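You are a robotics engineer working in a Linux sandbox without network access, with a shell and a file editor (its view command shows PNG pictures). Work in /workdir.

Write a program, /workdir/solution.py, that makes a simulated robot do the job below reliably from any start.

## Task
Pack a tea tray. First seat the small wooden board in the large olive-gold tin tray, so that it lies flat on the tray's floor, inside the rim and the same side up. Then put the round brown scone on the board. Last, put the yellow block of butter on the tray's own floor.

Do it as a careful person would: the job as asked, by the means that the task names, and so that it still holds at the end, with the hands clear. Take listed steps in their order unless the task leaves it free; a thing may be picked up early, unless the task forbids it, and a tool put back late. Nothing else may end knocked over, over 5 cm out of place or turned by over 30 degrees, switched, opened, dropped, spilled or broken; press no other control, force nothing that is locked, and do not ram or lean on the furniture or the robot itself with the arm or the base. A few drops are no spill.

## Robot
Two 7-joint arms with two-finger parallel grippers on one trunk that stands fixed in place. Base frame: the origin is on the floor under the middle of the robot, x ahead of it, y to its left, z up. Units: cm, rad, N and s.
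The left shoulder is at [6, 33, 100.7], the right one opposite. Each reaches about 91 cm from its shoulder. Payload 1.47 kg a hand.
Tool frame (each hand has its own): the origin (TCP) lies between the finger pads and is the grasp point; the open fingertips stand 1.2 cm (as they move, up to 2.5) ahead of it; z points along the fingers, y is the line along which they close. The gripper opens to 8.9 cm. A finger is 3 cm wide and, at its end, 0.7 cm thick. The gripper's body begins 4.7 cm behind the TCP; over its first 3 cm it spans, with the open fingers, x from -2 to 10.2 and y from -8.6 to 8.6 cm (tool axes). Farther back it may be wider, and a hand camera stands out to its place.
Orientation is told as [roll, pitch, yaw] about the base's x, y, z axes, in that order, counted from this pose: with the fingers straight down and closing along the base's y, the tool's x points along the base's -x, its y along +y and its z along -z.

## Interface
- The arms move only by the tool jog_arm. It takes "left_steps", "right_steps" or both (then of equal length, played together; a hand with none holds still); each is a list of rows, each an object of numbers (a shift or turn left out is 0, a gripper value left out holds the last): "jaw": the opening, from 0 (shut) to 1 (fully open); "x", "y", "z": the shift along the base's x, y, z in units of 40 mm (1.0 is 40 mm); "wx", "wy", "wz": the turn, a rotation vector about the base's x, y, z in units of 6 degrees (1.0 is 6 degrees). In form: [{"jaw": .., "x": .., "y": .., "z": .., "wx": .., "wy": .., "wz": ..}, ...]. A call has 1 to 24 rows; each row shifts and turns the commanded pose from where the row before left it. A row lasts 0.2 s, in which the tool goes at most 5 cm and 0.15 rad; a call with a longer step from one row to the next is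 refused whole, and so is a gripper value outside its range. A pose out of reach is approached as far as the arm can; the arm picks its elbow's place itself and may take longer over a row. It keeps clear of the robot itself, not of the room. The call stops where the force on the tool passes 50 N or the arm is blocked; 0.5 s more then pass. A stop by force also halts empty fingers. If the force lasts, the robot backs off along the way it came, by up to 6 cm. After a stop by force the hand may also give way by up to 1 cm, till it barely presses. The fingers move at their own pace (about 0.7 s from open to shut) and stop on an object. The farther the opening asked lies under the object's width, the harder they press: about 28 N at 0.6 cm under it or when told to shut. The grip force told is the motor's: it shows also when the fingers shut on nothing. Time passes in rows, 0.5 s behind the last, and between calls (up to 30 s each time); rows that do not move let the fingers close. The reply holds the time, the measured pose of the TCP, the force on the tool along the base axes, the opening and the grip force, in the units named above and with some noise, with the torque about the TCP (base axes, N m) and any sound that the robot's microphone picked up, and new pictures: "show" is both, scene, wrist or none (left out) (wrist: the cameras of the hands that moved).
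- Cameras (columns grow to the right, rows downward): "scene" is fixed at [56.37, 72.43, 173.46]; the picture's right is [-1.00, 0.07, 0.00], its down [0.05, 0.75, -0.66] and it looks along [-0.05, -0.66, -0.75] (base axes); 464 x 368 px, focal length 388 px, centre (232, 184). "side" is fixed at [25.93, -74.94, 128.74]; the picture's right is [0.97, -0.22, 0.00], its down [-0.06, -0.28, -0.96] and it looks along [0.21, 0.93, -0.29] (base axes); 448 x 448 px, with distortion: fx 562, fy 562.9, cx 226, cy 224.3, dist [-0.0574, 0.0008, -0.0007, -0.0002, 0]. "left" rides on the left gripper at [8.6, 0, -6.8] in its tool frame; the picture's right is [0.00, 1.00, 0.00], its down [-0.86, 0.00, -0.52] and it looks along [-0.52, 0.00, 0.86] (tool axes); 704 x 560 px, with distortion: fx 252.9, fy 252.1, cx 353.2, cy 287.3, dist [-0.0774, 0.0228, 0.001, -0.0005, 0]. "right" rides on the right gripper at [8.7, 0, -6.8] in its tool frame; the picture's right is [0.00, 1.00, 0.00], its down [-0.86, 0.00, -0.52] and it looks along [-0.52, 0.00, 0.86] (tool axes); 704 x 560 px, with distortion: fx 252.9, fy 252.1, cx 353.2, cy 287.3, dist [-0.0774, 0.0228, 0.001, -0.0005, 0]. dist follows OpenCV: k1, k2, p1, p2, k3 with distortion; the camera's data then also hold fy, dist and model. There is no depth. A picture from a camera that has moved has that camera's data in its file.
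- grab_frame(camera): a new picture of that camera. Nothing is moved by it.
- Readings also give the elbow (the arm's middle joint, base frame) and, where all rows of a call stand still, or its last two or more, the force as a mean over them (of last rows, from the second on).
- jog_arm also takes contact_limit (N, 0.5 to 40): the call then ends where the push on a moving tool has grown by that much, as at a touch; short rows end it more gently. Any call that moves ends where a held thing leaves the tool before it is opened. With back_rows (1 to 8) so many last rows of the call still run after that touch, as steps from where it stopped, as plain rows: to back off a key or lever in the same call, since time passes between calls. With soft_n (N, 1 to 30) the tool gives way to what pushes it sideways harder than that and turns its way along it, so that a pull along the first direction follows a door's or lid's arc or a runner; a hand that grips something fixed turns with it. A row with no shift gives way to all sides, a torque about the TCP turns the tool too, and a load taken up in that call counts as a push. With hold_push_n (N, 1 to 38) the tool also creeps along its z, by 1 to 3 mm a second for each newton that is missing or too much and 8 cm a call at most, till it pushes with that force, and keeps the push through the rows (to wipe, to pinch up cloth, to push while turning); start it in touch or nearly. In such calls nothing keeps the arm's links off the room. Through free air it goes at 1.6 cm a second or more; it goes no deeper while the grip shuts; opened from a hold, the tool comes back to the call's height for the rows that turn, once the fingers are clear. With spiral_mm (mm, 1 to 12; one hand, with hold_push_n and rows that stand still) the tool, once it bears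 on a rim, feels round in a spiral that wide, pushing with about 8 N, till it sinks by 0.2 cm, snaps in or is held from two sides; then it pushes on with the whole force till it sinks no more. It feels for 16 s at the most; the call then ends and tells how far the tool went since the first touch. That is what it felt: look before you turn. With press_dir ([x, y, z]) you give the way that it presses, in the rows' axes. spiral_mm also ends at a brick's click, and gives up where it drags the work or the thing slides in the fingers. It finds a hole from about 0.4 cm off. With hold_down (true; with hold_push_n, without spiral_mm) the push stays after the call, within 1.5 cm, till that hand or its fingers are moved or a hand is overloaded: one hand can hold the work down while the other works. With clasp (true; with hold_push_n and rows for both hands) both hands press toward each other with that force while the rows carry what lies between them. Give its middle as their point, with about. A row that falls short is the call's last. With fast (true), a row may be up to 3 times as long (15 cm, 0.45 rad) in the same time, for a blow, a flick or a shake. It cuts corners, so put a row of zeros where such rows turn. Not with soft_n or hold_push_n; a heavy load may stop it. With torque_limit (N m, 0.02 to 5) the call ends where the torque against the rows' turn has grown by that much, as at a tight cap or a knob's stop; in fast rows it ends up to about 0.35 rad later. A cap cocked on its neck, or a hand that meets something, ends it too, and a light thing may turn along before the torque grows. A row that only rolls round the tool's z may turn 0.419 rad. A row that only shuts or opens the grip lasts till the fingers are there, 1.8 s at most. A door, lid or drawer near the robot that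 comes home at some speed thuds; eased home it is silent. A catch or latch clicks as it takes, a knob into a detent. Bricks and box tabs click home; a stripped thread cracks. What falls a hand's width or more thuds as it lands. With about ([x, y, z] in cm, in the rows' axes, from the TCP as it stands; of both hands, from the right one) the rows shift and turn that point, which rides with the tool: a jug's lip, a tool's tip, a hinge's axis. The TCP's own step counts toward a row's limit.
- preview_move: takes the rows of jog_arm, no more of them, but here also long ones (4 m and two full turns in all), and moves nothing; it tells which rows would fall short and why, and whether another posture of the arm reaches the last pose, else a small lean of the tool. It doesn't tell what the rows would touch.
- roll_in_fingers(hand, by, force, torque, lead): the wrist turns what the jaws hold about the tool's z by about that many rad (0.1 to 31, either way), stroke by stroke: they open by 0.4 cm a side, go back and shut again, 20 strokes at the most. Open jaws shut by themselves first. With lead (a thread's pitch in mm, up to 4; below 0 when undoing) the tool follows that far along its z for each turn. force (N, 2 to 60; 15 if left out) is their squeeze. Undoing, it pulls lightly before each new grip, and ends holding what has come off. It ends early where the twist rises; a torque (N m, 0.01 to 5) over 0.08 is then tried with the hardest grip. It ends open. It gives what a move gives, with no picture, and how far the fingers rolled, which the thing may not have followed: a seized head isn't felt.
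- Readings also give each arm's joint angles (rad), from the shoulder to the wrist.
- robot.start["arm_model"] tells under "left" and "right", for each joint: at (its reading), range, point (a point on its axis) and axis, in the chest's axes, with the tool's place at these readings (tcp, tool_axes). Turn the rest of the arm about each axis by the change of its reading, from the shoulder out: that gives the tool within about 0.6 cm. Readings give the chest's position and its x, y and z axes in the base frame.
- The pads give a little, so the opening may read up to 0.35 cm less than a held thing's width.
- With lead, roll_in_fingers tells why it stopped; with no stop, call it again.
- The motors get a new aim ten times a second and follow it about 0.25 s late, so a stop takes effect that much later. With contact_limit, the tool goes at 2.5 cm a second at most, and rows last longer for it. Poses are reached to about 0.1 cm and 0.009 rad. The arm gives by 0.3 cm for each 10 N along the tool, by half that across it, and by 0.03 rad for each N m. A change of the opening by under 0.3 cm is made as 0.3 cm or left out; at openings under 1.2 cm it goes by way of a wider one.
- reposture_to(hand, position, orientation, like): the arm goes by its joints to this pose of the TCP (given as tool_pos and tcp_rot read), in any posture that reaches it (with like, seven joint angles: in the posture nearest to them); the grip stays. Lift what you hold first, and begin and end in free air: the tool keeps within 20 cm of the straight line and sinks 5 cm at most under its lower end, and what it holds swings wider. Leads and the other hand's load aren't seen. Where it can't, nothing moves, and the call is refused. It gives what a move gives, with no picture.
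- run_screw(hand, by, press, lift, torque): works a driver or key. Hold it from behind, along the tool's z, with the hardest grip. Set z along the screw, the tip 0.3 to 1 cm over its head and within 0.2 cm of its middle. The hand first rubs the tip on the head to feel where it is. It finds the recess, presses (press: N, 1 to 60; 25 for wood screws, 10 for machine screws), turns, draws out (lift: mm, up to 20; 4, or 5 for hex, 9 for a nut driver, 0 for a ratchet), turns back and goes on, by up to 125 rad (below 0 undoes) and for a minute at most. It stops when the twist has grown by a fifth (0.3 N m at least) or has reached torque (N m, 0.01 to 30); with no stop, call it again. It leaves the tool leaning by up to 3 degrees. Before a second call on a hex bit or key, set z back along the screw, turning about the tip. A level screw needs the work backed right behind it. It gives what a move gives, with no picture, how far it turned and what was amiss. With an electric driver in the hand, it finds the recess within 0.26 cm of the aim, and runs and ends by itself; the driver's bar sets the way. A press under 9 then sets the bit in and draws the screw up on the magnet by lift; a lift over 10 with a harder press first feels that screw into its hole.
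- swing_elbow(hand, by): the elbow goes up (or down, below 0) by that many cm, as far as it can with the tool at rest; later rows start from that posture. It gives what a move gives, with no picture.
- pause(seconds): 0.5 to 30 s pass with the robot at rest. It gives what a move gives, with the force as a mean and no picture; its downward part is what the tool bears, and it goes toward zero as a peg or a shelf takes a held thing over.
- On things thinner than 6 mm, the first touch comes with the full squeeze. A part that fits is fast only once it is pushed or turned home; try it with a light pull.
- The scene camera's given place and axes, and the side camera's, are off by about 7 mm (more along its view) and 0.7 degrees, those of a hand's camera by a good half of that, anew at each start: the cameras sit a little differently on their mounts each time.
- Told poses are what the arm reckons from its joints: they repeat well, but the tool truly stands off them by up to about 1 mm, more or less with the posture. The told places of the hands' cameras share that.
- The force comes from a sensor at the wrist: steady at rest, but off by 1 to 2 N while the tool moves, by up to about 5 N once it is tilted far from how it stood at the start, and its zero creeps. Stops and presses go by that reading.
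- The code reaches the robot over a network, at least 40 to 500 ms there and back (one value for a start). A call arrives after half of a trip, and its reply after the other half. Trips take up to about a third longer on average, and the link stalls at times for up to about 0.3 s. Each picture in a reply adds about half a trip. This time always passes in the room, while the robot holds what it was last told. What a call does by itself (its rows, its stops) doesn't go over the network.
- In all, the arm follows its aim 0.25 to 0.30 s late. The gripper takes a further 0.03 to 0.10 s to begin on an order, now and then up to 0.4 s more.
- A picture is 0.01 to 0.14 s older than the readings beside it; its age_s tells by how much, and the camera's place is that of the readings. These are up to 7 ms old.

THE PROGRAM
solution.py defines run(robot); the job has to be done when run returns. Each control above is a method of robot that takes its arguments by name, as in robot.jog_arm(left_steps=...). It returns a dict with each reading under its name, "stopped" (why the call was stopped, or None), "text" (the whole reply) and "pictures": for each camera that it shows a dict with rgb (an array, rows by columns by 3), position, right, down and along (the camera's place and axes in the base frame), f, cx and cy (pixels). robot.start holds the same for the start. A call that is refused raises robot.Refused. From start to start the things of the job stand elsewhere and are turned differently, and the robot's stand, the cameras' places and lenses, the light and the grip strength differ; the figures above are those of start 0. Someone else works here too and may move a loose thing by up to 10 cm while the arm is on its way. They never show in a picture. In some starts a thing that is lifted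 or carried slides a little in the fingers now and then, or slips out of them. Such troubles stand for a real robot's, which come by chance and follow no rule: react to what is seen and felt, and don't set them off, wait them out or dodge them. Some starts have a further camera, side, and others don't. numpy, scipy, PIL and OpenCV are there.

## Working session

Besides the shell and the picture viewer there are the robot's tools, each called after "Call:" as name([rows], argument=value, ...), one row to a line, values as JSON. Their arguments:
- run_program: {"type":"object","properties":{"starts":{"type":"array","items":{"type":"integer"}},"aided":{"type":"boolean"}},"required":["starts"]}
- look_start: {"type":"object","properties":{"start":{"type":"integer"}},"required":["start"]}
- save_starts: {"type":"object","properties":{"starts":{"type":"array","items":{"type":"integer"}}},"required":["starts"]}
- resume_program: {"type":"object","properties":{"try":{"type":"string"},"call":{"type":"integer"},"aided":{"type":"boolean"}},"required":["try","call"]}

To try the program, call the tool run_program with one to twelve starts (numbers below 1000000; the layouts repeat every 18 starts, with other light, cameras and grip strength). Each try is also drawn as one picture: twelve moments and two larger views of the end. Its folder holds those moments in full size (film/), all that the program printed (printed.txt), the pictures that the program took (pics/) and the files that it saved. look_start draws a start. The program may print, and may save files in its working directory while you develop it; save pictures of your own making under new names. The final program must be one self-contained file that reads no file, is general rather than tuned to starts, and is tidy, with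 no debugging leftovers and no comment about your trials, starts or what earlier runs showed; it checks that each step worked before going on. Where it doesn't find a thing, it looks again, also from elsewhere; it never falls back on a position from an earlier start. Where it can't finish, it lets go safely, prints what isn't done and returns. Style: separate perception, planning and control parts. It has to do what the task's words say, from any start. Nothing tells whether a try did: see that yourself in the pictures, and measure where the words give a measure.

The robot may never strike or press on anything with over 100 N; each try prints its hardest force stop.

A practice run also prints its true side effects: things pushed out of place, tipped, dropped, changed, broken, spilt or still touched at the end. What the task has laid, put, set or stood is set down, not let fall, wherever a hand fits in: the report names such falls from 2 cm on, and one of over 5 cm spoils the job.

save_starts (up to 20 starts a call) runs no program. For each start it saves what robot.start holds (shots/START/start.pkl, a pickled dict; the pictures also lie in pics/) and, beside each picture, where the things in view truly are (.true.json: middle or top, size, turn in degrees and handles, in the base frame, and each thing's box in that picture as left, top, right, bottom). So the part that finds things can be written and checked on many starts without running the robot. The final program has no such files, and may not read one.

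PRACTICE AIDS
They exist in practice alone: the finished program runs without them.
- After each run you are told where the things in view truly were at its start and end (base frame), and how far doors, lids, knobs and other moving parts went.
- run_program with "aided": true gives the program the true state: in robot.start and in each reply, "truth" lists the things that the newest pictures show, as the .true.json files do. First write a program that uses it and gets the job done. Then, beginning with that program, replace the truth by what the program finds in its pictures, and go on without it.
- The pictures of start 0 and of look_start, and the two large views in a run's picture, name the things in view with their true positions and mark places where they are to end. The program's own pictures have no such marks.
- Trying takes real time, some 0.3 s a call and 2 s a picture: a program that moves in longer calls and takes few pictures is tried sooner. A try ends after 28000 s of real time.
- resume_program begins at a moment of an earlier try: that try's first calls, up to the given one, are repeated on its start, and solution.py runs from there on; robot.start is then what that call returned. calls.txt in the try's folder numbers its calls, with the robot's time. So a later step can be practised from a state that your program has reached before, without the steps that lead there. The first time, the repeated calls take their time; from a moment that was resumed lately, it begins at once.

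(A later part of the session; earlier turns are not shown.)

```bash
cd /workdir && sed -n 420,800p solution.py
```

```text
    return WORKTOP + MAT_THICKNESS * on_mat


def locate(name, views, things, centre, reach):
    """The thing as the best of the views shows it within reach of a centre, or None."""
    levels = [WORKTOP + TRAY_FLOOR] + [WORKTOP + SIZES["ramekin"][2]] * (name == "board")
    found = [(thing.score - 0.005 * view.distance(thing.centre), thing, view)
             for view, level in product(views, levels) for thing in search(view, name, level, centre, reach)]
    for _, thing, view in sorted(found, key=lambda entry: -entry[0])[:2]:
        level = thing.foot if thing.foot > WORKTOP + 2 else support_level(view, thing, things)
        thing = fit(view, Thing.resting(name, thing.centre, thing.yaw, level), 1.5)
        if thing.score > LEAST_SCORE:
            return thing
    return None


def best_near(view, thing, reach):
    """The best match for a known thing on its own level within reach of its place, or None."""
    return max(search(view, thing.name, thing.foot, thing.centre, reach), key=lambda one: one.score, default=None)


def seen_elsewhere(view, thing):
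    """The thing as a view from afar shows it, if that is clearly not where it lay; else None."""
    seen = best_near(view, thing, 14)
    if not seen or seen.score < SURE_SCORE:
        return None
    parallax = np.linalg.norm(unit(seen.centre - view.position) - unit(thing.centre - view.position))
    return seen if parallax > 0.04 else None


def recheck(view, thing):
    """The thing as a view from close beside it shows it, or None if it no longer lies where it did."""
    seen = best_near(view, thing, 10)
    if not seen or seen.score < LEAST_SCORE:
        pixels = inner_pixels(view, thing)
        lead = view.chance([thing.name], pixels) - view.chance(["worktop", "mat"], pixels)
        return thing if lead.mean() > 0.25 else None
    turned = thing.name != "scone" and abs(np.sin(seen.yaw - thing.yaw)) > 0.1
    return None if turned or np.linalg.norm(seen.centre - thing.centre) > 1.5 else seen


def longest_edge(maps, centre, things, allowed, angles):
    """The line along which the worktop ends for the longest stretch of allowed ground, and that stretch."""
    reach, lines = CELL * (len(allowed) // 2), []
    for angle in angles:
        inward, upright = heading(angle), cv2.getRotationMatrix2D((reach / CELL,) * 2, -np.degrees(angle), 1)
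        evidence = 0
        for layers in maps:
            colours, worktop, bare = (cv2.warpAffine(layer, upright, allowed.shape) for layer in layers)
            change = np.abs(colours - np.roll(colours, -2, axis=0)).max(axis=2)
            evidence = np.maximum(evidence, np.clip(change / 0.05 - 0.8, 0, 1) * np.roll(bare, 2, axis=0)
                                  * np.roll(worktop, -2, axis=0) * np.roll(worktop, -4, axis=0))
        lengths = CELL * (evidence * cv2.warpAffine(allowed, upright, allowed.shape)).sum(axis=1)
        lengths = ndimage.uniform_filter1d(lengths, 3)
        offsets = centre @ inward - reach + CELL * (np.arange(len(lengths)) - 1)
        nearest = min(thing.centre @ inward for thing in things.values())
        lengths[(offsets > nearest - 3) | (offsets < nearest - 30)] = 0
        lines.append((Edge(inward, offsets[lengths.argmax()]), lengths.max()))
    return max(lines, key=lambda line: line[1])


def find_edges(views, things):
    """The worktop's straight edges: the front one and, where they show, its cut-off corner and end on the left."""
    centre = things["tray"].centre
    grid, maps = ground_grid(centre, 60), []
    for view in views:
        pixels = view.project(grid)
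        colours = sample(cv2.GaussianBlur(view.logs, (0, 0), 1.2), pixels)
        bare = (1 - view.chance(["tray", "board", "mat"], pixels)) * (colours[..., 0] > 1)
        maps.append((colours, view.chance(["worktop"], pixels), bare))
    facing = np.arctan2(centre[1], centre[0]) + np.radians(np.arange(-70, 71))
    front, length = longest_edge(maps, centre, things, np.ones(grid.shape[:2], np.float32), facing)
    if length < 25:
        return []
    edges, allowed = [front], np.float32(front.depth(grid) > 2.5)
    for degrees in (np.arange(30, 61), np.arange(84, 97)):
        angles = np.arctan2(front.inward[1], front.inward[0]) - np.radians(degrees)
        edge, length = longest_edge(maps, centre, things, allowed, angles)
        if length > 10:
            edges.append(edge)
    return edges


def clear_ground(view, things):
    """A mask of the pixels that show bare ground or one of the known things."""
    smooth = cv2.morphologyEx(view.logs[..., 1], cv2.MORPH_GRADIENT, np.ones((3, 3))) < 0.12
    clear = np.uint8(smooth & (sum(view.chances[name] for name in ("worktop", "mat", "tray")) > 0.5))
    clear = cv2.morphologyEx(clear, cv2.MORPH_OPEN, np.ones((7, 7)))
    for thing in things.values():
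        _, pixels, normals = silhouette(view, thing)
        pixels = pixels + normals * view.focal[0] / view.distance(thing.centre)
        if pixels.min() > -900:
            inside = cv2.fillPoly(np.zeros_like(clear), [np.int32(pixels.round())], 1)
            clear |= inside & (sum(view.chances.values()) > 0.5) if thing.name == "tray" else inside
    if view.on_hand and clear.any():
        rows = np.linspace(0, 1, len(clear))[:, None]
        dark = view.logs[..., 1] < np.median(view.logs[clear > 0, 1]) - 0.45
        clear[(rows > HAND_BODY_ROW) | (rows > FINGERTIP_ROWS[0]) & dark] = 0
    patches = ndimage.label(cv2.morphologyEx(clear, cv2.MORPH_CLOSE, np.ones((9, 9))))[0]
    areas = np.bincount(patches.ravel(), patches.ravel() > 0)
    return np.uint8(areas[patches] > 0.1 * areas.max())


class Clutter:
    """Whatever else stands on the worktop: all the space over it that no view has shown to be empty."""
    REACH, HEIGHT, OVERHANG, HEADROOM = 70, 22, 4, 12

    def __init__(self, centre):
        ground = ground_grid(centre, self.REACH, WORKTOP + 0.5, 1.0)
        self.voxels = ground[:, :, None] + np.arange(self.HEIGHT)[:, None] * UP
        self.empty = np.zeros(self.voxels.shape[:3], bool)
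        self.distances = None

    def carve(self, view, things):
        steep = unit(view.position - self.voxels)[..., 2] > 0.5
        self.empty |= steep & (sample(clear_ground(view, things), view.project(self.voxels)) > 0)

    def update(self, edge_distance):
        """Fill the space that isn't empty and rises from the worktop, at first also slantwise."""
        square, filled = np.ones((3, 3)), np.pad(np.zeros_like(self.empty), [(0, 0), (0, 0), (0, self.HEADROOM)])
        layer = ndimage.binary_opening(~self.empty[..., 0] & (edge_distance(self.voxels[:, :, 0]) < -1), square)
        for height in range(self.HEIGHT):
            filled[..., height] = layer = layer & ~self.empty[..., height]
            if height < self.OVERHANG:
                layer = ndimage.binary_dilation(layer, square)
        self.distances = np.where(filled, 0.5 - ndimage.distance_transform_edt(filled),
                                  ndimage.distance_transform_edt(~filled) - 0.5)

    def distance(self, points):
        places = np.moveaxis(points - self.voxels[0, 0, 0], -1, 0)
        return ndimage.map_coordinates(self.distances, places, order=1, mode="nearest")


class Eyes:
    """Makes views of pictures, and learns each camera's tint and how a hand's camera sits on its mount."""
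    SHIFTS, FINGER_DEPTH = np.arange(-25, 25.1, 0.5), 10.5

    def __init__(self):
        self.tints, self.symmetries = {}, {}

    def view(self, camera, picture, centre):
        view = View(picture, on_hand=camera in ("left", "right"))
        if view.on_hand:
            symmetry = view.finger_symmetry(view.principal[0] + self.SHIFTS).clip(0) ** 2
            self.symmetries[camera] = self.symmetries.get(camera, 0) + symmetry
            shift = self.SHIFTS[np.argmax((self.symmetries[camera] + 0.05) * np.exp(-(self.SHIFTS / 25) ** 2))]
            view.position -= shift / view.focal[0] * self.FINGER_DEPTH * view.axes[0]
        tint = self.tints[camera] if camera in self.tints else view.guess_tint(centre)
        view.classify(tint)
        if camera not in self.tints:
            tray = locate("tray", [view], {}, centre, 55)
            if tray and tray.score > SURE_SCORE:
                pixels = inner_pixels(view, tray)
                self.tints[camera] = np.median(sample(view.hues, pixels)[view.chance(["tray"], pixels) > 0.5], axis=0)
                view.classify(self.tints[camera])
        return view


# ======================================================================================
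# Planning
# ======================================================================================

def linkage_angle(opening):
    return np.interp(opening, [0.0, 1.5, 3.0, 4.5, 6.0, 7.5, FULL_OPENING], [0.85, 0.72, 0.59, 0.46, 0.32, 0.16, 0.0])


def fingertip_reach(opening):
    """How far the fingertips stand ahead of the TCP."""
    angle = linkage_angle(opening)
    return 3.55 * np.sin(angle) + 4.2 * np.cos(angle) - 3.0


def hand_spheres(opening):
    """Rows of x, y, z and radius that cover the hand, in the tool frame."""
    angle, tip, side = linkage_angle(opening), fingertip_reach(opening), opening / 2
    knuckle = (3.5 + 4.1 * np.cos(angle) - 2.0 * np.sin(angle), -9.1 + 4.1 * np.sin(angle) + 2.0 * np.cos(angle))
    half = [(1.15, side + 0.35, tip - 0.35, 0.4), (-1.15, side + 0.35, tip - 0.35, 0.4),
            (0.8, side + 0.5, tip - 2.5, 0.9), (-0.8, side + 0.5, tip - 2.5, 0.9),
            (0.0, side + 2.2, tip - 5.4, 1.4), (0.0, *knuckle, 1.2),
            (0.0, 2.9, -7.0, 2.6), (0.0, 1.8, -11.0, 3.7)]
    middle = [(9.0, 0.0, -7.8, 3.0), (5.5, 0.0, -10.0, 1.8), (-4.0, 0.0, -10.0, 2.9),
              (0.0, 0.0, -16.0, 4.8), (0.0, 0.0, -21.0, 4.8), (0.0, 0.0, -25.0, 5.2)]
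    return np.array(half + [(x, -y, z, r) for x, y, z, r in half] + middle)


def load_spheres(thing):
    """Rows of x, y, z and radius that cover a carried thing, in its own frame."""
    if thing.name == "scone":
        return np.array([(1.6 * x, 1.6 * y, -0.5, 1.9) for x, y in [(1, 0), (-1, 0), (0, 1), (0, -1)]])
    radius = thing.size[2] / 2
    xs, ys = (np.linspace(-half, half, int(half / 2) + 2) for half in thing.size[:2] / 2 - 0.7 * radius)
    return np.array([(x, y, 0.0, radius) for x, y in product(xs, ys)])


def prism_distance(beside, above):
    """Signed distance from an upright prism, given the signed distances from its side and from its top."""
    return np.hypot(np.maximum(beside, 0), np.maximum(above, 0)) + np.minimum(np.maximum(beside, above), 0)


class Arm:
    """The kinematics of one arm, for many postures at once."""
    LEVER, REACH = 30.0, 88.0
    LINK_RADII = np.array([6.5, 6.5, 6.0, 6.0, 5.5, 5.5, 5.5, 5.0, 5.0])

    def __init__(self, start, side):
        model = start["arm_model"][side]
        chest = make_pose(start["chest position"], np.transpose(start["chest axes"]))
        self.zero = np.array(model["at"])
        self.low, self.high = np.transpose(model["range"])
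        self.points = transform(chest, np.array(model["point"]))
        self.axes = unit(np.array(model["axis"]) @ chest[:3, :3].T)
        self.tool = chest @ make_pose(model["tcp"], np.transpose(model["tool_axes"]))
        self.shoulder = self.points[0]

    def forward(self, joints):
        """The tool's poses, and a point on each joint's axis with that axis."""
        count = len(joints)
        rotation, offset = np.tile(np.eye(3), (count, 1, 1)), np.zeros((count, 3))
        points, axes = np.empty((count, 7, 3)), np.empty((count, 7, 3))
        for i, (point, axis) in enumerate(zip(self.points, self.axes)):
            points[:, i], axes[:, i] = rotation @ point + offset, rotation @ axis
            angle, cross = (joints[:, i] - self.zero[i])[:, None, None], np.cross(np.eye(3), axis)
            rotation = rotation @ (np.eye(3) + np.sin(angle) * cross + (1 - np.cos(angle)) * (cross @ cross))
            offset = points[:, i] - rotation @ point
        carrier = np.tile(np.eye(4), (count, 1, 1))
        carrier[:, :3, :3], carrier[:, :3, 3] = rotation, offset
        return carrier @ self.tool, points, axes

    def solve(self, goals, joints, rounds):
        """Go toward the goals by least joint motion, as the robot does; tell which were reached."""
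        for _ in range(rounds):
            tool, points, axes = self.forward(joints)
            shift, spin = difference(tool, goals)
            error = np.hstack([shift / self.LEVER, spin])
            size = np.linalg.norm(error, axis=1, keepdims=True)
            jacobian = np.concatenate([np.cross(axes, tool[:, None, :3, 3] - points) / self.LEVER, axes], axis=2)
            normal = np.swapaxes(jacobian, 1, 2) @ jacobian + 1e-3 * np.eye(6)
            step = jacobian @ np.linalg.solve(normal, (error / np.maximum(1, size / 0.5))[..., None])
            joints = np.clip(joints + step[..., 0], self.low + 0.06, self.high - 0.06)
        return joints, size[:, 0] < 0.01

    def spheres(self, joints, opening):
        """The tool's poses, and the centres and radii of spheres that cover the arm and the hand."""
        tool, points, axes = self.forward(joints)
        shoulder, upper, elbow, wrist = (points[:, i] for i in (1, 2, 3, 4))
        bend = wrist + axes[:, 4] * np.sum((elbow - wrist) * axes[:, 4], axis=1, keepdims=True)
        links = [(shoulder + upper) / 2, upper, elbow + 3.5 * axes[:, 3], elbow - 3.5 * axes[:, 3],
                 0.75 * bend + 0.25 * wrist, (bend + wrist) / 2, 0.25 * bend + 0.75 * wrist,
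                 wrist + 3.5 * axes[:, 5], wrist - 3.5 * axes[:, 5]]
        hand = hand_spheres(opening)
        centres = np.concatenate([np.stack(links, axis=1), transform(tool, hand[:, :3])], axis=1)
        return tool, centres, np.concatenate([self.LINK_RADII, hand[:, 3]])

    def strain(self, joints):
        """A cost for postures near a joint's end, with the elbow folded tight or stretched."""
        room = np.minimum(joints - self.low, self.high - joints)
        elbow = np.maximum(joints[:, 3] - 2.5, 0) + np.maximum(0.6 - joints[:, 3], 0)
        return 40 * np.sum(np.maximum(0.35 - room, 0) ** 2, axis=1) + 25 * elbow ** 2


class Room:
    """What an arm has to keep clear of, as costs that rise from 0 at the wanted gap to 10 at a touch."""

    def __init__(self, scene, other_arm, ignore=()):
        self.front, self.clutter = scene.edges[0], scene.clutter
        self.other_centres, self.other_radii = other_arm
        self.grounds = [(scene.edge_distance, WORKTOP, 0.3, 10.0)]
        self.solids = []
        for name, thing in scene.things.items():
            if name == "tray":
                self.grounds.append((thing.plan_distance, scene.tray_floor, 0.3, 10.0))
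                self.solids.append((lambda points, tray=thing: np.abs(tray.plan_distance(points) + TRAY_WALL / 2)
                                    - TRAY_WALL / 2, thing.top, 0.9, 10.0))
            elif name not in ignore:
                self.solids.append((thing.plan_distance, thing.top, 0.9, 10.0))

    @staticmethod
    def _cost(gaps, wanted, weight):
        return weight * np.maximum(1 - gaps / wanted, 0) ** 2

    def _prism_costs(self, prisms, centres, radii):
        total = np.zeros(len(centres))
        for plan_distance, top, wanted, weight in prisms:
            near = centres[..., 2] - radii < top + wanted
            points = centres[near]
            gaps = np.full(near.shape, np.inf)
            gaps[near] = prism_distance(plan_distance(points), points[:, 2] - top)
            total += self._cost((gaps - radii).min(axis=1), wanted, weight)
        return total

    def load_cost(self, centres, radii):
        gaps = self.clutter.distance(centres) - radii
        return self._prism_costs(self.solids, centres, radii) + self._cost(gaps.min(axis=1), 3.0, 3.0)

    def arm_cost(self, centres, radii):
        total = self._prism_costs(self.grounds, centres, radii) + self.load_cost(centres, radii)
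        centres, radii = centres[:, radii > 2.8], radii[radii > 2.8]
        before, under = CUPBOARD_SETBACK - self.front.depth(centres), WORKTOP + CUPBOARD_RISE - centres[..., 2]
        total += self._cost((prism_distance(before, under) - radii).min(axis=1), 4.0, 10.0)
        gaps = np.full(before.shape, np.inf)
        for centre, radius in zip(self.other_centres, self.other_radii):
            gaps = np.minimum(gaps, np.linalg.norm(centres - centre, axis=-1) - radius)
        return total + self._cost((gaps - radii).min(axis=1), 6.0, 10.0)


@dataclass
class Options:
    """Alternatives for one arm, each with its cost, first and last posture, and its row in a list of poses."""
    cost: np.ndarray
    first: np.ndarray
    last: np.ndarray
    row: np.ndarray

    def take(self, index):
        return Options(self.cost[index], self.first[index], self.last[index], self.row[index])

    def best(self, count):
        """The cheapest options, of each row no more than three, and those in clearly different postures."""
        kept = []
        for index in np.argsort(self.cost):
            twins = [other for other in kept if self.row[other] == self.row[index]]
            if len(twins) < 3 and all(np.abs(self.last[other] - self.last[index]).max() > 0.5 for other in twins):
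                kept.append(index)
            if len(kept) == count:
                break
        return self.take(kept)


class Planner:
    """Chooses postures and paths for one arm by playing them through on its model."""
    CRAMPED, TOO_COSTLY = 12.0, 32.0
    WORKSPACE = ([-5.0, -np.inf, WORKTOP], [np.inf, np.inf, WORKTOP + 45])

    def __init__(self, arm, joints, room, random):
        self.arm, self.joints, self.room, self.random = arm, joints, room, random

    def posture_cost(self, joints, opening, load=None):
        tool, centres, radii = self.arm.spheres(joints, opening)
        astray = tool[:, :3, 3] - np.clip(tool[:, :3, 3], *self.WORKSPACE)
        cost = self.arm.strain(joints) + self.room.arm_cost(centres, radii) + 0.03 * np.sum(astray ** 2, axis=1)
        from_column = centres[:, 6:] - self.arm.shoulder
        from_column[..., 2] = np.maximum(from_column[..., 2] - 4, 0)
        cost += 0.15 * np.maximum(14 - (np.linalg.norm(from_column, axis=-1) - radii[6:]).min(axis=1), 0) ** 2
        cost += 0.04 * np.maximum(self.arm.shoulder[2] + 18 - centres[:, 1, 2], 0)
        if load is not None:
            cost += self.room.load_cost(transform(tool, load[..., :3]), load[..., 3])
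        return cost

    def postures(self, goals, costs, opening, keep):
        """The best postures that put the tool at any of the goals."""
        row = np.repeat(np.arange(len(goals)), max(6, 1500 // len(goals)))
        seeds = self.joints + self.random.normal(size=(len(row), 7)) * self.random.uniform(0.1, 1.2, (len(row), 1))
        seeds[:, 6] = self.random.uniform(-2.8, 2.8, len(row))
        joints, reached = self.arm.solve(goals[row], np.clip(seeds, self.arm.low, self.arm.high), 30)
        travel = np.abs(joints - self.joints) @ [0.12, 0.12, 0.12, 0.1, 0.1, 0.1, 0.05]
        cost = np.where(reached, costs[row] + travel + self.posture_cost(joints, opening), np.inf)
        return Options(cost, joints, joints, row).best(keep)

    def follow(self, joints, legs, opening, load=None):
        """The cost and the last postures of straight tool paths through the poses of the legs."""
        worst, total = self.posture_cost(joints, opening, load), np.zeros(len(joints))
        start = self.arm.forward(joints)[0]
        for goal in legs:
            shift, spin = difference(start, goal)
            lengths = np.linalg.norm(shift, axis=1)
            steps = 1 + int(max(lengths.max() / 3, np.linalg.norm(spin, axis=1).max() / 0.25))
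            for part in np.arange(1, steps + 1) / steps:
                moved, reached = self.arm.solve(advanced(start, part * shift, part * spin), joints, 3)
                cost = self.posture_cost(moved, opening, load)
                total += 0.25 * np.linalg.norm(moved - joints, axis=1) + cost * lengths / steps / 20
                worst, joints = np.maximum(worst, np.where(reached, cost, np.inf)), moved
            start = goal
        return worst + total, joints

    def transit(self, goal, opening):
        """Postures that lead through free air to the goal by way of one more, and their cost.

        What counts is how long and how costly the way is, and its worst rise in cost: the start can't be helped.
        """
        count, parts = 300, np.linspace(0, 1, 17)
        ways = np.where(self.random.random((count, 1)) < 0.5, self.joints, goal)
```

```bash
cd /workdir && sed -n 800,1180p solution.py
```

```text
        ways = np.where(self.random.random((count, 1)) < 0.5, self.joints, goal)
        ways = ways + (((self.joints + goal) / 2 - ways) * self.random.random((count, 1))
                       + self.random.normal(size=(count, 7)) * self.random.uniform(0.05, 0.6, (count, 1)))
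        ways[0] = (self.joints + goal) / 2
        ways = np.clip(ways, self.arm.low + 0.2, self.arm.high - 0.2)
        postures, places, costs = [], [], []
        for end, part in chain(product([self.joints], parts), product([goal], parts[-2::-1])):
            postures.append(end + part * (ways - end))
            tool, centres, radii = self.arm.spheres(postures[-1], opening)
            berth = self.room.arm_cost(centres, radii + 3 * min(1.0, 2 * part))
            places.append(tool[:, :3, 3])
            costs.append(self.posture_cost(postures[-1], opening) + 0.02 * np.minimum(berth, 200))
        turns, shifts = (np.linalg.norm(np.diff(series, axis=0), axis=-1) for series in (postures, places))
        costs = np.array(costs)
        totals = (np.max(costs - np.minimum.accumulate(costs), axis=0)
                  + np.sum(turns * (0.4 + 0.3 * costs[1:]) + 0.015 * shifts, axis=0))
        best = np.argmin(totals)
        return [ways[best], goal], totals[best]


def goal_margin(scene, thing):
    """How far a thing could shift and still lie where the job wants it; below 0 where it lies elsewhere."""
    tray, board = scene.things["tray"], scene.things["board"]
    if thing.name == "scone":
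        return -board.plan_distance(thing.centre) - 2.5
    corners = transform(thing.pose, thing.outline())
    border = np.vstack([corners + part * (np.roll(corners, 1, axis=0) - corners) for part in (0, 0.25, 0.5, 0.75)])
    margin = -tray.plan_distance(border).max() - TRAY_WALL
    return margin if thing.name == "board" else min(margin, board.plan_distance(border).min())


def sighting_pose(camera_mount, camera, direction, roll):
    """The tool's pose with its camera at a place, seeing along a direction well clear of the fingers."""
    sight = axes_from([-0.28, 0.0, 0.96], np.array([1.0, 0.0, 0.0]))
    rotation = axes_from(direction, heading(roll)) @ sight.T
    return make_pose(camera - rotation @ camera_mount, rotation)


def viewing_poses(camera_mount, target, distance, side, upright):
    """Tool poses from which the hand's camera sees the target, with their costs.

    With a side (a direction from the target), a slanting view from there is asked for; if it is to be upright,
    the fingers hide nothing of what lies beyond the target.
    """
    poses, costs = [], []
    bearings = np.arange(8) * np.pi / 4 + (0.0 if side is None else np.arctan2(side[1], side[0]))
    for slant, bearing, roll in product(np.radians([6, 18, 30, 42]), bearings, bearings):
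        away = np.sin(slant) * heading(bearing) + np.cos(slant) * UP
        poses.append(sighting_pose(camera_mount, target + distance * away, -away, roll))
        if side is None:
            costs.append(4 * slant ** 2)
        else:
            costs.append(10 * np.sum((away - unit(0.35 * side + UP)) ** 2) + 4 * upright * (1 + heading(roll) @ side))
    return np.array(poses), np.array(costs)


def parking_poses(camera_mount, shoulder, target):
    """Tool poses out to the arm's own side from which its camera watches the target, with their costs."""
    poses, costs = [], []
    for bearing, reach, roll in product(np.radians([-20, 0, 20, 40, 60, 80]), (34, 42), np.arange(8) * np.pi / 4):
        camera = shoulder + reach * heading(bearing * np.sign(shoulder[1])) + 27 * UP
        direction = unit(target - camera)
        poses.append(sighting_pose(camera_mount, camera, direction - 0.15 * UP, roll))
        costs.append(0.004 * (np.linalg.norm(target - camera) - 58) ** 2 + 0.5 * (1 - heading(roll) @ direction))
    return np.array(poses), np.array(costs)


@dataclass(frozen=True)
class Grasp:
    """A way to take a thing: the tool's poses on the way in and once it holds, and the thing in the tool frame."""
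    cost: float
    opening: float
    width: float
    ready: np.ndarray
    entered: np.ndarray
    closed: np.ndarray
    held: np.ndarray

    def shifted(self, shift):
        return replace(self, **{name: shifted(getattr(self, name), shift) for name in ("ready", "entered", "closed")})

    def hovering(self, level):
        """The pose on the way in at which the lowest corner of the fingertips is at that level."""
        corners = [(x, y, fingertip_reach(self.opening)) for x in (-FINGER_HALF_WIDTH, FINGER_HALF_WIDTH)
                   for y in (-self.opening / 2, self.opening / 2)]
        shift = difference(self.entered, self.ready)[0]
        lowest = transform(self.entered, np.array(corners))[:, 2].min()
        return shifted(self.entered, shift * np.clip((level - lowest) / shift[2], 0, 1))


def food_grasps(thing, squeezed):
    """Grasps from above, tilted about the line along which the fingers close, best with the camera on top.

    Dents add up, so a line along which the thing was squeezed before is shunned; till then, the butter's length is.
    """
    if thing.name == "scone":
        across = [(angle, thing.size[1]) for angle in np.arange(16) * np.pi / 8]
        leans, shunned = [0.0], squeezed.get(thing.name, UP)
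    else:
        across = [(thing.yaw + quarter * np.pi / 2, thing.size[quarter % 2]) for quarter in range(4)]
        leans, shunned = np.radians([0, -5, 5, -10, 10]), squeezed.get(thing.name, heading(thing.yaw))
    grasps = []
    for (angle, width), tilt, lean in product(across, np.radians(np.arange(-50, 51, 10)), leans):
        opening = min(FULL_OPENING, width + 2.2)
        level = turn(UP, angle - np.pi / 2) @ turn([0, 1, 0], tilt) @ FINGERS_DOWN
        rotation = turn(heading(angle - np.pi / 2), lean) @ level
        droop = (fingertip_reach(width - 0.7) * np.cos(tilt) + FINGER_HALF_WIDTH * abs(np.sin(tilt))
                 + (opening / 2 + 0.6) * abs(np.sin(lean)))
        place = thing.centre - 0.7 * rotation[:, 2]
        place[2] = thing.foot + 0.45 + droop
        tool = make_pose(place, rotation)
        held = np.linalg.inv(make_pose(place, level)) @ thing.pose
        cost = 7 * (heading(angle) @ shunned) ** 2 + 1.5 * tilt ** 2 + 30 * min(0, tilt + 0.3) ** 2 + 130 * lean ** 2
        grasps.append(Grasp(cost, opening, width, backed(shifted(tool, 3 * UP), 4.0), tool, tool, held))
    return grasps


def pad_pose(tip, direction, slope, opening, upper):
    """The tool's pose with the face of its lower pad ending at tip and sloping down along direction.

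    upper is 1 where the tool's y axis points up, else -1.
    """
    z = np.cos(slope) * direction - np.sin(slope) * UP
    normal = np.sin(slope) * direction + np.cos(slope) * UP
    rotation = axes_from(z, upper * np.cross(normal, z))
    return make_pose(tip - fingertip_reach(opening) * z + opening / 2 * normal, rotation)


def board_pinches(board):
    """Pinches on the board's faces, over a long edge and beside whatever it rests on."""
    length, width, thickness = board.size
    depth, opening, grasps = 3.4, 4.6, []
    for end, side, upper, slope in product((1, -1), (1, -1), (1, -1), np.radians([0, 8, 16, 24])):
        along, direction = board.pose[:3, 0], -side * board.pose[:3, 1]
        edge = board.centre + end * (length / 2 - 1.7) * along - width / 2 * direction - thickness / 2 * UP
        down = np.cos(slope) * direction - np.sin(slope) * UP
        gap = max(0.5, (opening - thickness) / 2 - 1.2 * depth * np.sin(slope))
        entered = pad_pose(edge + depth * down - gap * UP, direction, slope, opening, upper)
        raised = edge + (width - 0.7) * (direction - down)
        closed = pad_pose(raised + depth * down, direction, slope, thickness, upper)
        level = pad_pose(edge + depth * direction, direction, 0.0, thickness, upper)
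        grasps.append(Grasp(12 * slope, opening, thickness, backed(entered, 7.0), entered, closed,
                            np.linalg.inv(level) @ board.pose))
    return grasps


BOARD_SLOPE = np.radians(29)


def board_seats(scene, held):
    """Tool poses that would hold the board flat on the tray's floor, to one side, with their costs."""
    tray, poses, costs = scene.things["tray"], [], []
    for quarter, margin, aside in product(range(4), (6.0, 7.5), (-1.5, 0.0, 1.5)):
        yaw = tray.yaw + quarter * np.pi / 2
        board = Thing.resting("board", tray.centre, yaw, scene.tray_floor)
        tool = board.pose @ np.linalg.inv(held)
        room = tray.size[(quarter + 1) % 2] / 2 - TRAY_WALL - board.size[1] / 2
        poses.append(shifted(tool, (room - margin) * tool[:3, 2] + aside * heading(yaw)))
        costs.append(0.3 * abs(aside) + 0.2 * (margin - 6.0))
    return np.array(poses), np.array(costs)


def board_landing(flat, held, floor):
    """From the pose that would hold the board flat: the pose with its far edge alone on the floor."""
    direction, width = flat[:3, 2], SIZES["board"][1]
    centre = (flat @ held)[:3, 3]
    far_edge = np.array([*(centre + width / 2 * direction)[:2], floor])
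    rotation = turn(np.cross(UP, direction), BOARD_SLOPE)
    return make_pose(far_edge + rotation @ (flat[:3, 3] - far_edge), rotation @ flat[:3, :3])


def board_release(landed, floor):
    """Poses and openings that lower the board's near edge on the lower pad and draw that pad out."""
    thickness = SIZES["board"][2]
    upper = np.sign(landed[2, 1])
    direction = unit(landed[:3, 2] * [1, 1, 0])
    tip = landed[:3, 3] + fingertip_reach(thickness) * landed[:3, 2] - upper * thickness / 2 * landed[:3, 1]
    drop = tip[2] - (floor + 1.0)
    stages = [(0.0, 0.0, 30, 1.6), (0.6, 0.45 * drop, 36, 2.4), (1.1, drop, 43, 3.2),
              (6.0, drop + 0.1, 48, 3.2), (8.5, drop - 6.0, 48, 3.2)]
    poses = [pad_pose(tip - back * direction - down * UP, direction, np.radians(slope), opening, upper)
             for back, down, slope, opening in stages]
    return poses, [stage[3] for stage in stages]


def food_places(scene, name):
    """Poses for the scone on the board or for the butter on the tray's free floor, with their costs."""
    tray, board = scene.things["tray"], scene.things["board"]
    spots = []
    if name == "scone":
        spots = [(Thing.resting(name, board.centre, yaw, board.top), 0.0) for yaw in np.arange(24) * np.pi / 12]
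    else:
        for x, y, yaw in product(np.arange(-12, 12.1, 2), np.arange(-10, 10.1, 2), np.arange(12) * np.pi / 6):
            spot = Thing.resting(name, tray.pose @ [x, y, 0.0, 1.0], tray.yaw + yaw, scene.tray_floor)
            margin = goal_margin(scene, spot)
            if margin > 1.0:
                spots.append((spot, 0.6 * max(4.0 - margin, 0) ** 2))
    if not spots:
        raise Trouble(f"there is no free place for the {name}")
    return np.array([spot.pose for spot, _ in spots]), np.array([cost for _, cost in spots])


def carrying_ways(starts, goals, lift, detour):
    """The legs of carries: straight up, level by way of a point beside the middle, and over the goal."""
    height = np.maximum(starts[:, 2, 3], goals[:, 2, 3]) + lift
    lifted = shifted(starts, (height - starts[:, 2, 3])[:, None] * UP)
    over = shifted(goals, (height - goals[:, 2, 3])[:, None] * UP)
    shift, spin = difference(lifted, over)
    between = advanced(lifted, shift / 2 + detour[:, None] * unit(np.cross(UP, shift) + 1e-9), spin / 2)
    return [lifted, between, over]


def set_downs(scene, name, grasp, places):
    """The tool's poses that set a held thing down at its goal, with their costs."""
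    if name == "board":
        return board_seats(scene, grasp.held)
    return places[0] @ np.linalg.inv(grasp.held), places[1]


def plan_carries(planner, scene, name, grasps, options, keep):
    """For grasps made in the options' last postures: ways to carry the thing, and the legs of each."""
    places = None if name == "board" else food_places(scene, name)
    rows, goals, costs = [], [], []
    for index, grasp in enumerate(grasps):
        poses, cost = set_downs(scene, name, grasp, places)
        spin = np.linalg.norm(difference(grasp.closed, poses)[1], axis=1)
        stretch = np.maximum(np.linalg.norm(poses[:, :3, 3] - planner.arm.shoulder, axis=1) - 60, 0)
        chosen = np.argsort(cost + 0.5 * spin + 0.1 * stretch + planner.random.random(len(cost)))[:keep]
        rows += [index] * len(chosen)
        goals += list(poses[chosen])
        costs += list(cost[chosen])
    lifts, detours = ((1.2, 3.0), (0,)) if name == "board" else ((2.6, 5.5, 9.0), (0, -5, 5, -10, 10))
    index, lift, detour = np.transpose(list(product(range(len(rows)), lifts, detours)))
    rows, goals, costs = (np.array(values)[index.astype(int)] for values in (rows, goals, costs))
    held = np.array([grasp.held for grasp in grasps])[rows]
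    legs = carrying_ways(np.array([grasp.closed for grasp in grasps])[rows], goals, lift, detour)
    spheres = load_spheres(scene.things[name])
    load = np.dstack([transform(held, spheres[:, :3]), np.tile(spheres[:, 3], (len(held), 1))])
    width = max(grasp.width for grasp in grasps)
    rise, joints = planner.follow(options.last[rows], legs[:1], width)
    carry, joints = planner.follow(joints, legs[1:], width, load)
    if name == "board":
        goals = np.array([board_landing(goal, one, scene.tray_floor) for goal, one in zip(goals, held)])
        releases = np.array([board_release(goal, scene.tray_floor)[0] for goal in goals])
        landing, joints = planner.follow(joints, [goals], width)
        joints = planner.arm.solve(releases[:, 2], joints, 5)[0]
        landing = np.maximum(landing, planner.follow(joints, [releases[:, 3], releases[:, 4]], 3.2)[0])
    else:
        landing = planner.follow(joints, [goals], min(FULL_OPENING, width + 1.4))[0]
    total = options.cost[rows] + costs + 0.35 * lift + 0.08 * np.abs(detour) + 0.5 * (rise + carry + landing)
    return Options(total, options.first[rows], joints, rows), np.stack([*legs, goals], axis=1)


def plan_grasps(planner, scene, name):
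    """All grasps of a thing, and the options that serve best to take it and to carry it to its goal."""
    thing = scene.things[name]
    grasps = board_pinches(thing) if name == "board" else food_grasps(thing, scene.squeezed)
    entered, ready = np.array([grasp.entered for grasp in grasps]), np.array([grasp.ready for grasp in grasps])
    costs, openings = np.transpose([(grasp.cost, grasp.opening) for grasp in grasps])
    found = []
    for opening in np.unique(openings):
        rows = np.flatnonzero(openings == opening)
        there = planner.postures(entered[rows], costs[rows], opening, 60)
        way_in, first = planner.follow(there.last, [ready[rows[there.row]]], opening)
        found.append((there.cost + 0.5 * way_in, first, there.last, rows[there.row]))
    options = Options(*map(np.concatenate, zip(*found))).best(16)
    carries, _ = plan_carries(planner, scene, name, [grasps[row] for row in options.row], options, 8)
    options.cost = np.array([carries.cost[carries.row == index].min() for index in range(len(options.row))])
    return grasps, options.best(4)


def plan_carry(planner, scene, name, grasp):
    """The poses through which a thing that is held now goes to its goal, the set-down last."""
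    here = Options(np.zeros(1), planner.joints[None], planner.joints[None], np.zeros(1, int))
    carries, legs = plan_carries(planner, scene, name, [grasp], here, 60)
    if not carries.cost.min() < Planner.TOO_COSTLY:
        raise Trouble(f"there is no safe way to carry the {name}")
    return legs[np.argmin(carries.cost)]


# ======================================================================================
# Control
# ======================================================================================

class Link:
    """The robot, with its newest readings."""

    def __init__(self, robot):
        self.robot, self.readings = robot, dict(robot.start)

    def call(self, control, **arguments):
        try:
            reply = getattr(self.robot, control)(**arguments)
        except self.robot.Refused as refusal:
            raise Trouble(f"{control} was refused: {refusal}") from refusal
        self.readings.update(reply)
        return reply


class Hand:
    """The moves of one arm and its gripper."""
    MAX_ROWS, SHIFT_UNIT, TURN_UNIT = 24, 4.0, np.radians(6)
    LEAST_CHANGE, IDLE_FORCE, FIRM_FORCE = 0.33, 0.4, 4.5
    SLID = "left the tool"

    def __init__(self, link, side):
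        self.link, self.side = link, side
        self.arm = Arm(link.robot.start, side)
        camera = link.robot.start["pictures"][side]["position"]
        self.camera_mount = (np.linalg.inv(self.pose) @ [*camera, 1.0])[:3]

    def _reading(self, name):
        return self.link.readings[f"{self.side}_{name}"]

    @property
    def pose(self):
        rotation = Rotation.from_euler("xyz", self._reading("tcp_rot")).as_matrix() @ FINGERS_DOWN
        return make_pose(self._reading("tool_pos"), rotation)

    @property
    def joints(self):
        return np.array(self._reading("joint angles"))

    @property
    def opening(self):
        return self._reading("width")

    @property
    def grip_force(self):
        return self._reading("finger_force")

    def spheres(self):
        _, centres, radii = self.arm.spheres(self.joints[None], self.opening)
        return centres[0], radii

    def _jog(self, rows, **options):
        for first in range(0, len(rows), self.MAX_ROWS):
            steps = {f"{self.side}_steps": rows[first:first + self.MAX_ROWS]}
            stopped = self.link.call("jog_arm", **steps, **options)["stopped"]
            if stopped:
                return stopped
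        return None

    def move(self, goals, step=3.0, openings=None, touch=None):
        """Go straight from pose to pose, step cm to a row; return why the arm stopped short, if it did."""
        rows, start, opening = [], self.pose, self.opening
        for index, goal in enumerate(goals):
            shift, spin = difference(start, goal)
            count = 1 + int(max(np.linalg.norm(shift) / step, np.linalg.norm(spin) / min(0.14, 0.07 * step)))
            values = [*(shift / count / self.SHIFT_UNIT), *(spin / count / self.TURN_UNIT)]
            for part in np.arange(1, count + 1) / count:
                rows.append(dict(zip(("x", "y", "z", "wx", "wy", "wz"), map(float, values))))
                if openings:
                    rows[-1]["jaw"] = self._jaw(opening + part * (openings[index] - opening))
            start, opening = goal, openings[index] if openings else opening
        return self._jog(rows, **({"contact_limit": touch} if touch else {}))

    def change_posture(self, postures):
        """Go by the joints from posture to posture, in stretches short enough to stay on that path."""
        start = self.joints
        for goal in postures:
            places = self.arm.forward(np.linspace(start, goal, 9))[0][:, :3, 3]
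            length = np.linalg.norm(np.diff(places, axis=0), axis=1).sum()
            count = 1 + int(max(length / 25, np.abs((goal - start) * [1, 1, 1, 1, 0.8, 0.8, 0.4]).max() / 0.8))
            for joints in np.linspace(start, goal, count + 1)[1:]:
                self._take_posture(joints)
            start = goal

    def _take_posture(self, joints):
        tool = self.arm.forward(joints[None])[0][0]
        orientation = Rotation.from_matrix(tool[:3, :3] @ FINGERS_DOWN).as_euler("xyz")
        reply = self.link.call("reposture_to", hand=self.side, position=tool[:3, 3].tolist(),
                               orientation=orientation.tolist(), like=joints.tolist())
        if reply["stopped"]:
            raise Trouble(f"the {self.side} arm was stopped on its way: {reply['stopped']}")
        if np.abs(self.joints - joints).max() > 0.6:
            raise Trouble(f"the {self.side} arm took another posture than was planned")

    @staticmethod
    def _jaw(opening):
        return float(np.clip(opening / FULL_OPENING, 0, 1))
```

```bash
cd /workdir && sed -n 1180,1560p solution.py
```

```text
        return float(np.clip(opening / FULL_OPENING, 0, 1))

    def set_opening(self, opening):
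        """Drive the fingers to an opening; soft food that quivers in them ends the call early, so go on then."""
        for _ in range(3):
            if not self._jog([{"jaw": self._jaw(opening)}] * 2):
                return

    def settled_grip_force(self):
        replies = [self.link.call("pause", seconds=0.5) for _ in range(2)]
        return np.mean([reply[f"{self.side}_finger_force"] for reply in replies])

    def squeeze(self, width, depth, force):
        """Close on something soft by at least that depth and to at least that force, or till a dent is near.

        Pads that land at speed leave a dent, so the fingers close in their least steps, and one ends just short of it.
        """
        steps = width + 0.06 + self.LEAST_CHANGE * np.arange(3, -6, -1)
        for opening in steps[steps < self.opening - self.LEAST_CHANGE / 2]:
            if opening + self.LEAST_CHANGE < width - depth:
                if self.settled_grip_force() > force:
                    return
            elif self.grip_force > self.FIRM_FORCE and self.settled_grip_force() > self.FIRM_FORCE:
                return
            self.set_opening(opening)


# ======================================================================================
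# The job
# ======================================================================================

STEPS = {"board": "seating the board in the tray", "scone": "putting the scone on the board",
         "butter": "putting the butter on the tray's floor"}
ATTEMPTS = 6


class Scout:
    """Takes the empty hands through free air, and keeps the scene up to date with what the cameras show."""
    AHEAD = np.array([55.0, 0.0, WORKTOP])
    CLOSE, WHOLE_TRAY, WIDE = 27.0, 36.0, 42.0
    SIDES = [heading(angle) for angle in np.radians([90, 210, 330])]

    def __init__(self, link):
        self.link, self.eyes, self.random = link, Eyes(), np.random.default_rng(0)
        self.hands, self.parked, self.surveyed = [Hand(link, side) for side in ("left", "right")], set(), False
        pictures = link.robot.start["pictures"]
        views = [self.eyes.view(camera, picture, self.AHEAD) for camera, picture in pictures.items()]
        tray = locate("tray", views, {}, self.AHEAD, 55)
        centre = tray.centre if tray else self.AHEAD
        inward = unit(centre * [1, 1, 0])
        self.scene = Scene(centre, [Edge(inward, centre @ inward - 20)], Clutter(centre))
        self.scene.clutter.update(self.scene.edge_distance)

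    def other(self, hand):
        return self.hands[hand is self.hands[0]]

    def planner(self, hand, ignore=(), alone=False):
        centres, radii = self.other(hand).spheres()
        bulky = (radii > 2.8) & (not alone)
        return Planner(hand.arm, hand.joints, Room(self.scene, (centres[bulky], radii[bulky]), ignore), self.random)

    def travel(self, hand, options):
        """Take the arm to the first posture of the best option that it can get to; return that option's row."""
        planner = self.planner(hand)
        ways = [planner.transit(joints, hand.opening) for joints in options.first]
        costs = options.cost + [cost for _, cost in ways]
        best = np.argmin(costs)
        if not costs[best] < Planner.TOO_COSTLY:
            raise Trouble(f"the {hand.side} arm finds no free way")
        self.parked.discard(hand)
        hand.change_posture(ways[best][0])
        return options.row[best]

    def go_to_any(self, hand, poses, costs):
        for tries_left in (2, 1, 0):
            try:
                return self.travel(hand, self.planner(hand).postures(poses, costs, hand.opening, 4))
            except Trouble:
                if not tries_left:
                    raise

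    def park(self, hand):
        if hand not in self.parked:
            self.go_to_any(hand, *parking_poses(hand.camera_mount, hand.arm.shoulder, self.scene.centre))
            self.parked.add(hand)

    def look(self, camera):
        picture = self.link.call("grab_frame", camera=camera)["pictures"][camera]
        return self.eyes.view(camera, picture, self.scene.centre)

    def view(self, target, distance, side=None, hand=None, upright=False):
        """Bring a hand's camera, the nearest if none is given, over the target and look."""
        if not hand:
            hand = min(self.hands, key=lambda one: np.linalg.norm(target - one.arm.shoulder))
            self.park(self.other(hand))
        self.go_to_any(hand, *viewing_poses(hand.camera_mount, target, distance, side, upright))
        return self.look(hand.side)

    def wide_view(self, leftward, hand=None):
        """A view from the front of the worktop, so many cm left of the scene's centre."""
        inward = self.scene.edges[0].inward
        target = self.scene.centre + leftward * np.cross(UP, inward) - 3 * inward
        return self.view(target, self.WIDE, -inward, hand, upright=True)

    def look_round(self):
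        """One view after another, from more and more places."""
        for camera in self.link.robot.start["pictures"]:
            yield self.look(camera)
        for leftward in (0, 25, -25, 45, -45):
            try:
                yield self.wide_view(leftward)
            except Trouble:
                continue

    def take_in(self, views, names, centre, reach):
        """Enter into the scene those of the named things that the views show, and return their names.

        A board that is seen raised off the worktop hides the ramekin on which it lies.
        """
        things, found = self.scene.things, []
        for name in names:
            thing = locate(name, views, things, centre, reach)
            if thing:
                things[name] = thing
                found.append(name)
        if "board" in found and things["board"].foot > WORKTOP + 2:
            things.setdefault("ramekin", Thing.resting("ramekin", things["board"].centre, 0.0, WORKTOP))
        return found

    def carve(self, views):
        for view in views:
            self.scene.clutter.carve(view, self.scene.things)
        self.scene.clutter.update(self.scene.edge_distance)

    def survey(self):
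        """Look over the worktop with both hands, for its things, its edges and its clutter."""
        left, right = self.hands
        views = [self.wide_view(-18, right)]
        self.park(right)
        views.append(self.wide_view(18, left))
        found = self.take_in(views, ["tray", *STEPS], self.scene.centre, 60)
        for name in ("tray", "board"):
            if name not in found:
                self.inspect(name)
        self.scene.centre = self.scene.things["tray"].centre
        self.scene.edges = find_edges(views, self.scene.things) or self.scene.edges
        self.carve(views)
        self.surveyed = True

    def inspect(self, name, side=None):
        """Find a thing from close by: where it was last seen, or else wherever a look round shows it."""
        things = self.scene.things
        elsewhere = (locate(name, [view], things, self.scene.centre, 60) for view in self.look_round())
        for guess in filter(None, chain([things.get(name)], elsewhere)):
            view = self.view(guess.centre, self.WHOLE_TRAY if name == "tray" else self.CLOSE, side)
            if self.take_in([view], [name], guess.centre, 16):
                self.carve([view])
                return things[name]
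        raise Trouble(f"the {name} is nowhere to be seen")

    def review(self, hand, names):
        """Look down on the tray for the named things; one that doesn't show there no longer counts as seen."""
        things = self.scene.things
        centre = things["tray"].centre
        found = self.take_in([self.view(centre, self.WHOLE_TRAY, hand=hand)], ["tray", *names], centre, 22)
        for name in things.keys() & set(names) - set(found):
            things[name] = replace(things[name], score=0.0)

    def has_shifted(self, hand, names):
        """Whether the parked fellow of a hand sees any of these things elsewhere than the scene has them."""
        view, things = self.look(self.other(hand).side), self.scene.things
        moved = {thing.name: thing for thing in (seen_elsewhere(view, things[name]) for name in names) if thing}
        things.update(moved)
        return bool(moved)


class Transfer:
    """One hand taking one thing to its goal."""
    ENTRY_TOUCH, LANDING_TOUCH, FOOD_GRIP = 5.0, 2.0, 1.6
    SQUEEZE_DEPTHS = {"scone": 0.9, "butter": 0.25}

    def __init__(self, scout, name):
        self.scout, self.scene, self.name = scout, scout.scene, name
        self.hand = self.grasp = None
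        self.trail = []

    def run(self):
        self.reach()
        try:
            self.enter()
            self.close()
            self.land(self.carry())
        except Trouble:
            self.withdraw()
            raise
        self.release()

    def plan(self):
        """The hand that serves best, with its grasps and its options."""
        centre = self.scene.things[self.name].centre
        plans = [(hand, *plan_grasps(self.scout.planner(hand, [self.name], alone=True), self.scene, self.name))
                 for hand in self.scout.hands if np.linalg.norm(centre - hand.arm.shoulder) < Arm.REACH]
        if not plans:
            raise Trouble(f"the {self.name} is out of reach")
        return min(plans, key=lambda plan: plan[2].cost[0])

    def reach(self):
        """Choose the hand and its grasp, and go to where the way in begins.

        Where the place seems cramped, views from other sides may first show more room round the thing.
        """
        self.hand, grasps, options = self.plan()
        for side in Scout.SIDES:
            if options.cost[0] > Planner.CRAMPED:
                self.scout.inspect(self.name, side)
                self.hand, grasps, options = self.plan()
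        if not options.cost[0] < Planner.TOO_COSTLY:
            raise Trouble(f"neither hand has a safe way to move the {self.name}")
        self.scout.park(self.scout.other(self.hand))
        self.hand.set_opening(grasps[options.row[0]].opening)
        self.grasp = grasps[self.scout.travel(self.hand, options)]
        self.hand.set_opening(self.grasp.opening)

    def enter(self):
        """Bring the open fingers round the thing, making sure on the way that it is still there."""
        if self.name == "board":
            if self.scout.has_shifted(self.hand, ["board"]):
                raise Trouble("the board has been moved")
            return self.feel_to([self.grasp.entered])
        self.centre_on_food()
        level = self.scene.things[self.name].top + 0.8
        self.feel_to([self.grasp.ready, self.grasp.hovering(level)])
        self.centre_on_food()
        self.feel_to([self.grasp.hovering(level), self.grasp.entered])
        self.check_food()

    def feel_to(self, poses):
        stopped = self.hand.move(poses, touch=self.ENTRY_TOUCH)
        if stopped:
            raise Trouble(f"the hand met something on its way to the {self.name}")

    def check_food(self):
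        seen = recheck(self.scout.look(self.hand.side), self.scene.things[self.name])
        if not seen:
            raise Trouble(f"the {self.name} has been moved")
        return seen

    def centre_on_food(self):
        """Shift the grasp along the line on which the fingers close, as the hand's own camera tells."""
        thing, across = self.scene.things[self.name], unit(self.grasp.entered[:3, 1] * [1, 1, 0])
        shift = across * ((self.check_food().centre - thing.centre) @ across)
        self.scene.things[self.name] = replace(thing, pose=shifted(thing.pose, shift))
        self.grasp = self.grasp.shifted(shift)

    def close(self):
        if self.name == "board":
            self.hand.move([self.grasp.closed], step=0.4, openings=[2 * self.grasp.width])
            self.hand.set_opening(0.0)
        else:
            self.hand.squeeze(self.grasp.width, self.SQUEEZE_DEPTHS[self.name], self.FOOD_GRIP)
            self.scene.squeezed[self.name] = self.grasp.closed[:3, 1]
        if not self.holds():
            raise Trouble(f"the fingers closed beside the {self.name}")

    def holds(self):
        if self.name == "board":
            return 0.4 < self.hand.opening < 1.5
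        return self.hand.grip_force > 2 * Hand.IDLE_FORCE or self.hand.settled_grip_force() > Hand.IDLE_FORCE

    def bear(self, goal, **options):
        """Move the held thing and return why the arm stopped, if it did; a slide in the fingers is no reason to."""
        for _ in range(6):
            stopped = self.hand.move([goal], **options)
            if not self.holds():
                self.expect_under_hand()
                raise Trouble(f"the {self.name} has slipped out of the fingers")
            if not stopped or Hand.SLID not in stopped:
                break
            if self.name != "board":
                self.hand.squeeze(self.grasp.width, 0.0, 0.7 * self.FOOD_GRIP)
        return stopped

    def expect_under_hand(self):
        """Enter the thing into the scene as lying under the hand, though not yet seen there."""
        held = Thing(self.name, self.hand.pose @ self.grasp.held)
        self.scene.things[self.name] = replace(Thing.resting(self.name, held.centre, held.yaw, WORKTOP + 1), score=0.0)

    def carry(self):
        """Take the thing over its goal, anew if that has shifted meanwhile; return the pose that sets it down."""
        for _ in range(3):
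            planner = self.scout.planner(self.hand, ignore=[self.name])
            *way, goal = plan_carry(planner, self.scene, self.name, replace(self.grasp, closed=self.hand.pose))
            for pose, step in zip(way, (1.0, 2.0, 2.0)):
                self.trail.append(self.hand.pose)
                if self.bear(pose, step=step):
                    raise Trouble(f"the arm was stopped while it carried the {self.name}")
            if not self.scout.has_shifted(self.hand, ["tray"] + ["board"] * (self.name != "board")):
                break
        return goal

    def land(self, goal):
        """Lower the thing till it touches; a touch well short of the goal may be noise, so feel again then."""
        self.trail.append(self.hand.pose)
        if self.bear(shifted(goal, 1.4 * UP), step=1.0):
            raise Trouble(f"the {self.name} met something over its place")
        for _ in range(3):
            if not self.bear(shifted(goal, -1.2 * UP), step=0.15, touch=self.LANDING_TOUCH):
                raise Trouble(f"the {self.name} met nothing to rest on")
            if self.hand.pose[2, 3] < goal[2, 3] + 0.6:
                return

    def release(self):
        self.expect_under_hand()
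        if self.name == "board":
            poses, openings = board_release(self.hand.pose, self.scene.tray_floor)
            self.hand.move(poses[:-1], step=0.6, openings=openings[:-1])
            self.hand.move(poses[-1:])
        else:
            self.hand.set_opening(min(FULL_OPENING, self.grasp.width + 1.4))
            self.hand.move([backed(shifted(self.hand.pose, 4 * UP), 4)], step=1.5)

    def withdraw(self):
        """Set back what is still held where it was taken, let go, and leave by the way that the hand came."""
        if self.trail and not self.holds():
            self.hand.set_opening(self.grasp.opening)
            self.hand.move([shifted(self.hand.pose, 6 * UP)])
            return
        for pose in self.trail[:0:-1]:
            self.hand.move([pose], step=2.0)
        if self.trail:
            self.hand.move([self.grasp.closed], step=0.3, touch=self.ENTRY_TOUCH)
        if self.name == "board" and self.hand.opening < 2:
            self.hand.move([self.grasp.entered], step=0.4, openings=[self.grasp.opening])
        self.hand.set_opening(self.grasp.opening)
        self.hand.move([self.grasp.ready], step=1.5)


def is_done(scene, name):
    """Whether the thing was seen at its goal; the board may reach to where the tray's wall begins to rise."""
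    thing, slack = scene.things.get(name), 0.8 if name == "board" else 0.2
    return bool(thing) and thing.score > 0 and thing.foot < WORKTOP + 2 and goal_margin(scene, thing) > -slack


def steps_left(scene):
    """The first step that isn't seen to be done, and all after it."""
    names = list(STEPS)
    while names and "tray" in scene.things and is_done(scene, names[0]):
        names.pop(0)
    return names


def pack(scout):
    """Do the steps in their order, each till it is seen to be done; later attempts look from other sides."""
    attempts = dict.fromkeys(STEPS, 0)
    while steps_left(scout.scene):
        name = steps_left(scout.scene)[0]
        attempts[name] += 1
        if attempts[name] > ATTEMPTS:
            return
        try:
            if not scout.surveyed:
                scout.survey()
            scout.inspect(name, Scout.SIDES[attempts[name] % 3] if attempts[name] > 2 else None)
            if not is_done(scout.scene, name):
                transfer = Transfer(scout, name)
                transfer.run()
                scout.review(transfer.hand, [one for one in STEPS if attempts[one]])
        except Trouble as trouble:
            print(f"Trouble with {STEPS[name]}: {trouble}.")


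def run(robot):
    scout = Scout(Link(robot))
    pack(scout)
    for hand in scout.hands:
        try:
            scout.park(hand)
        except Trouble as trouble:
            print(f"The {hand.side} hand stays where it is: {trouble}.")
    left = steps_left(scout.scene)
    print("Not done: " + "; ".join(STEPS[name] for name in left) + "." if left else "The tray is packed.")
```

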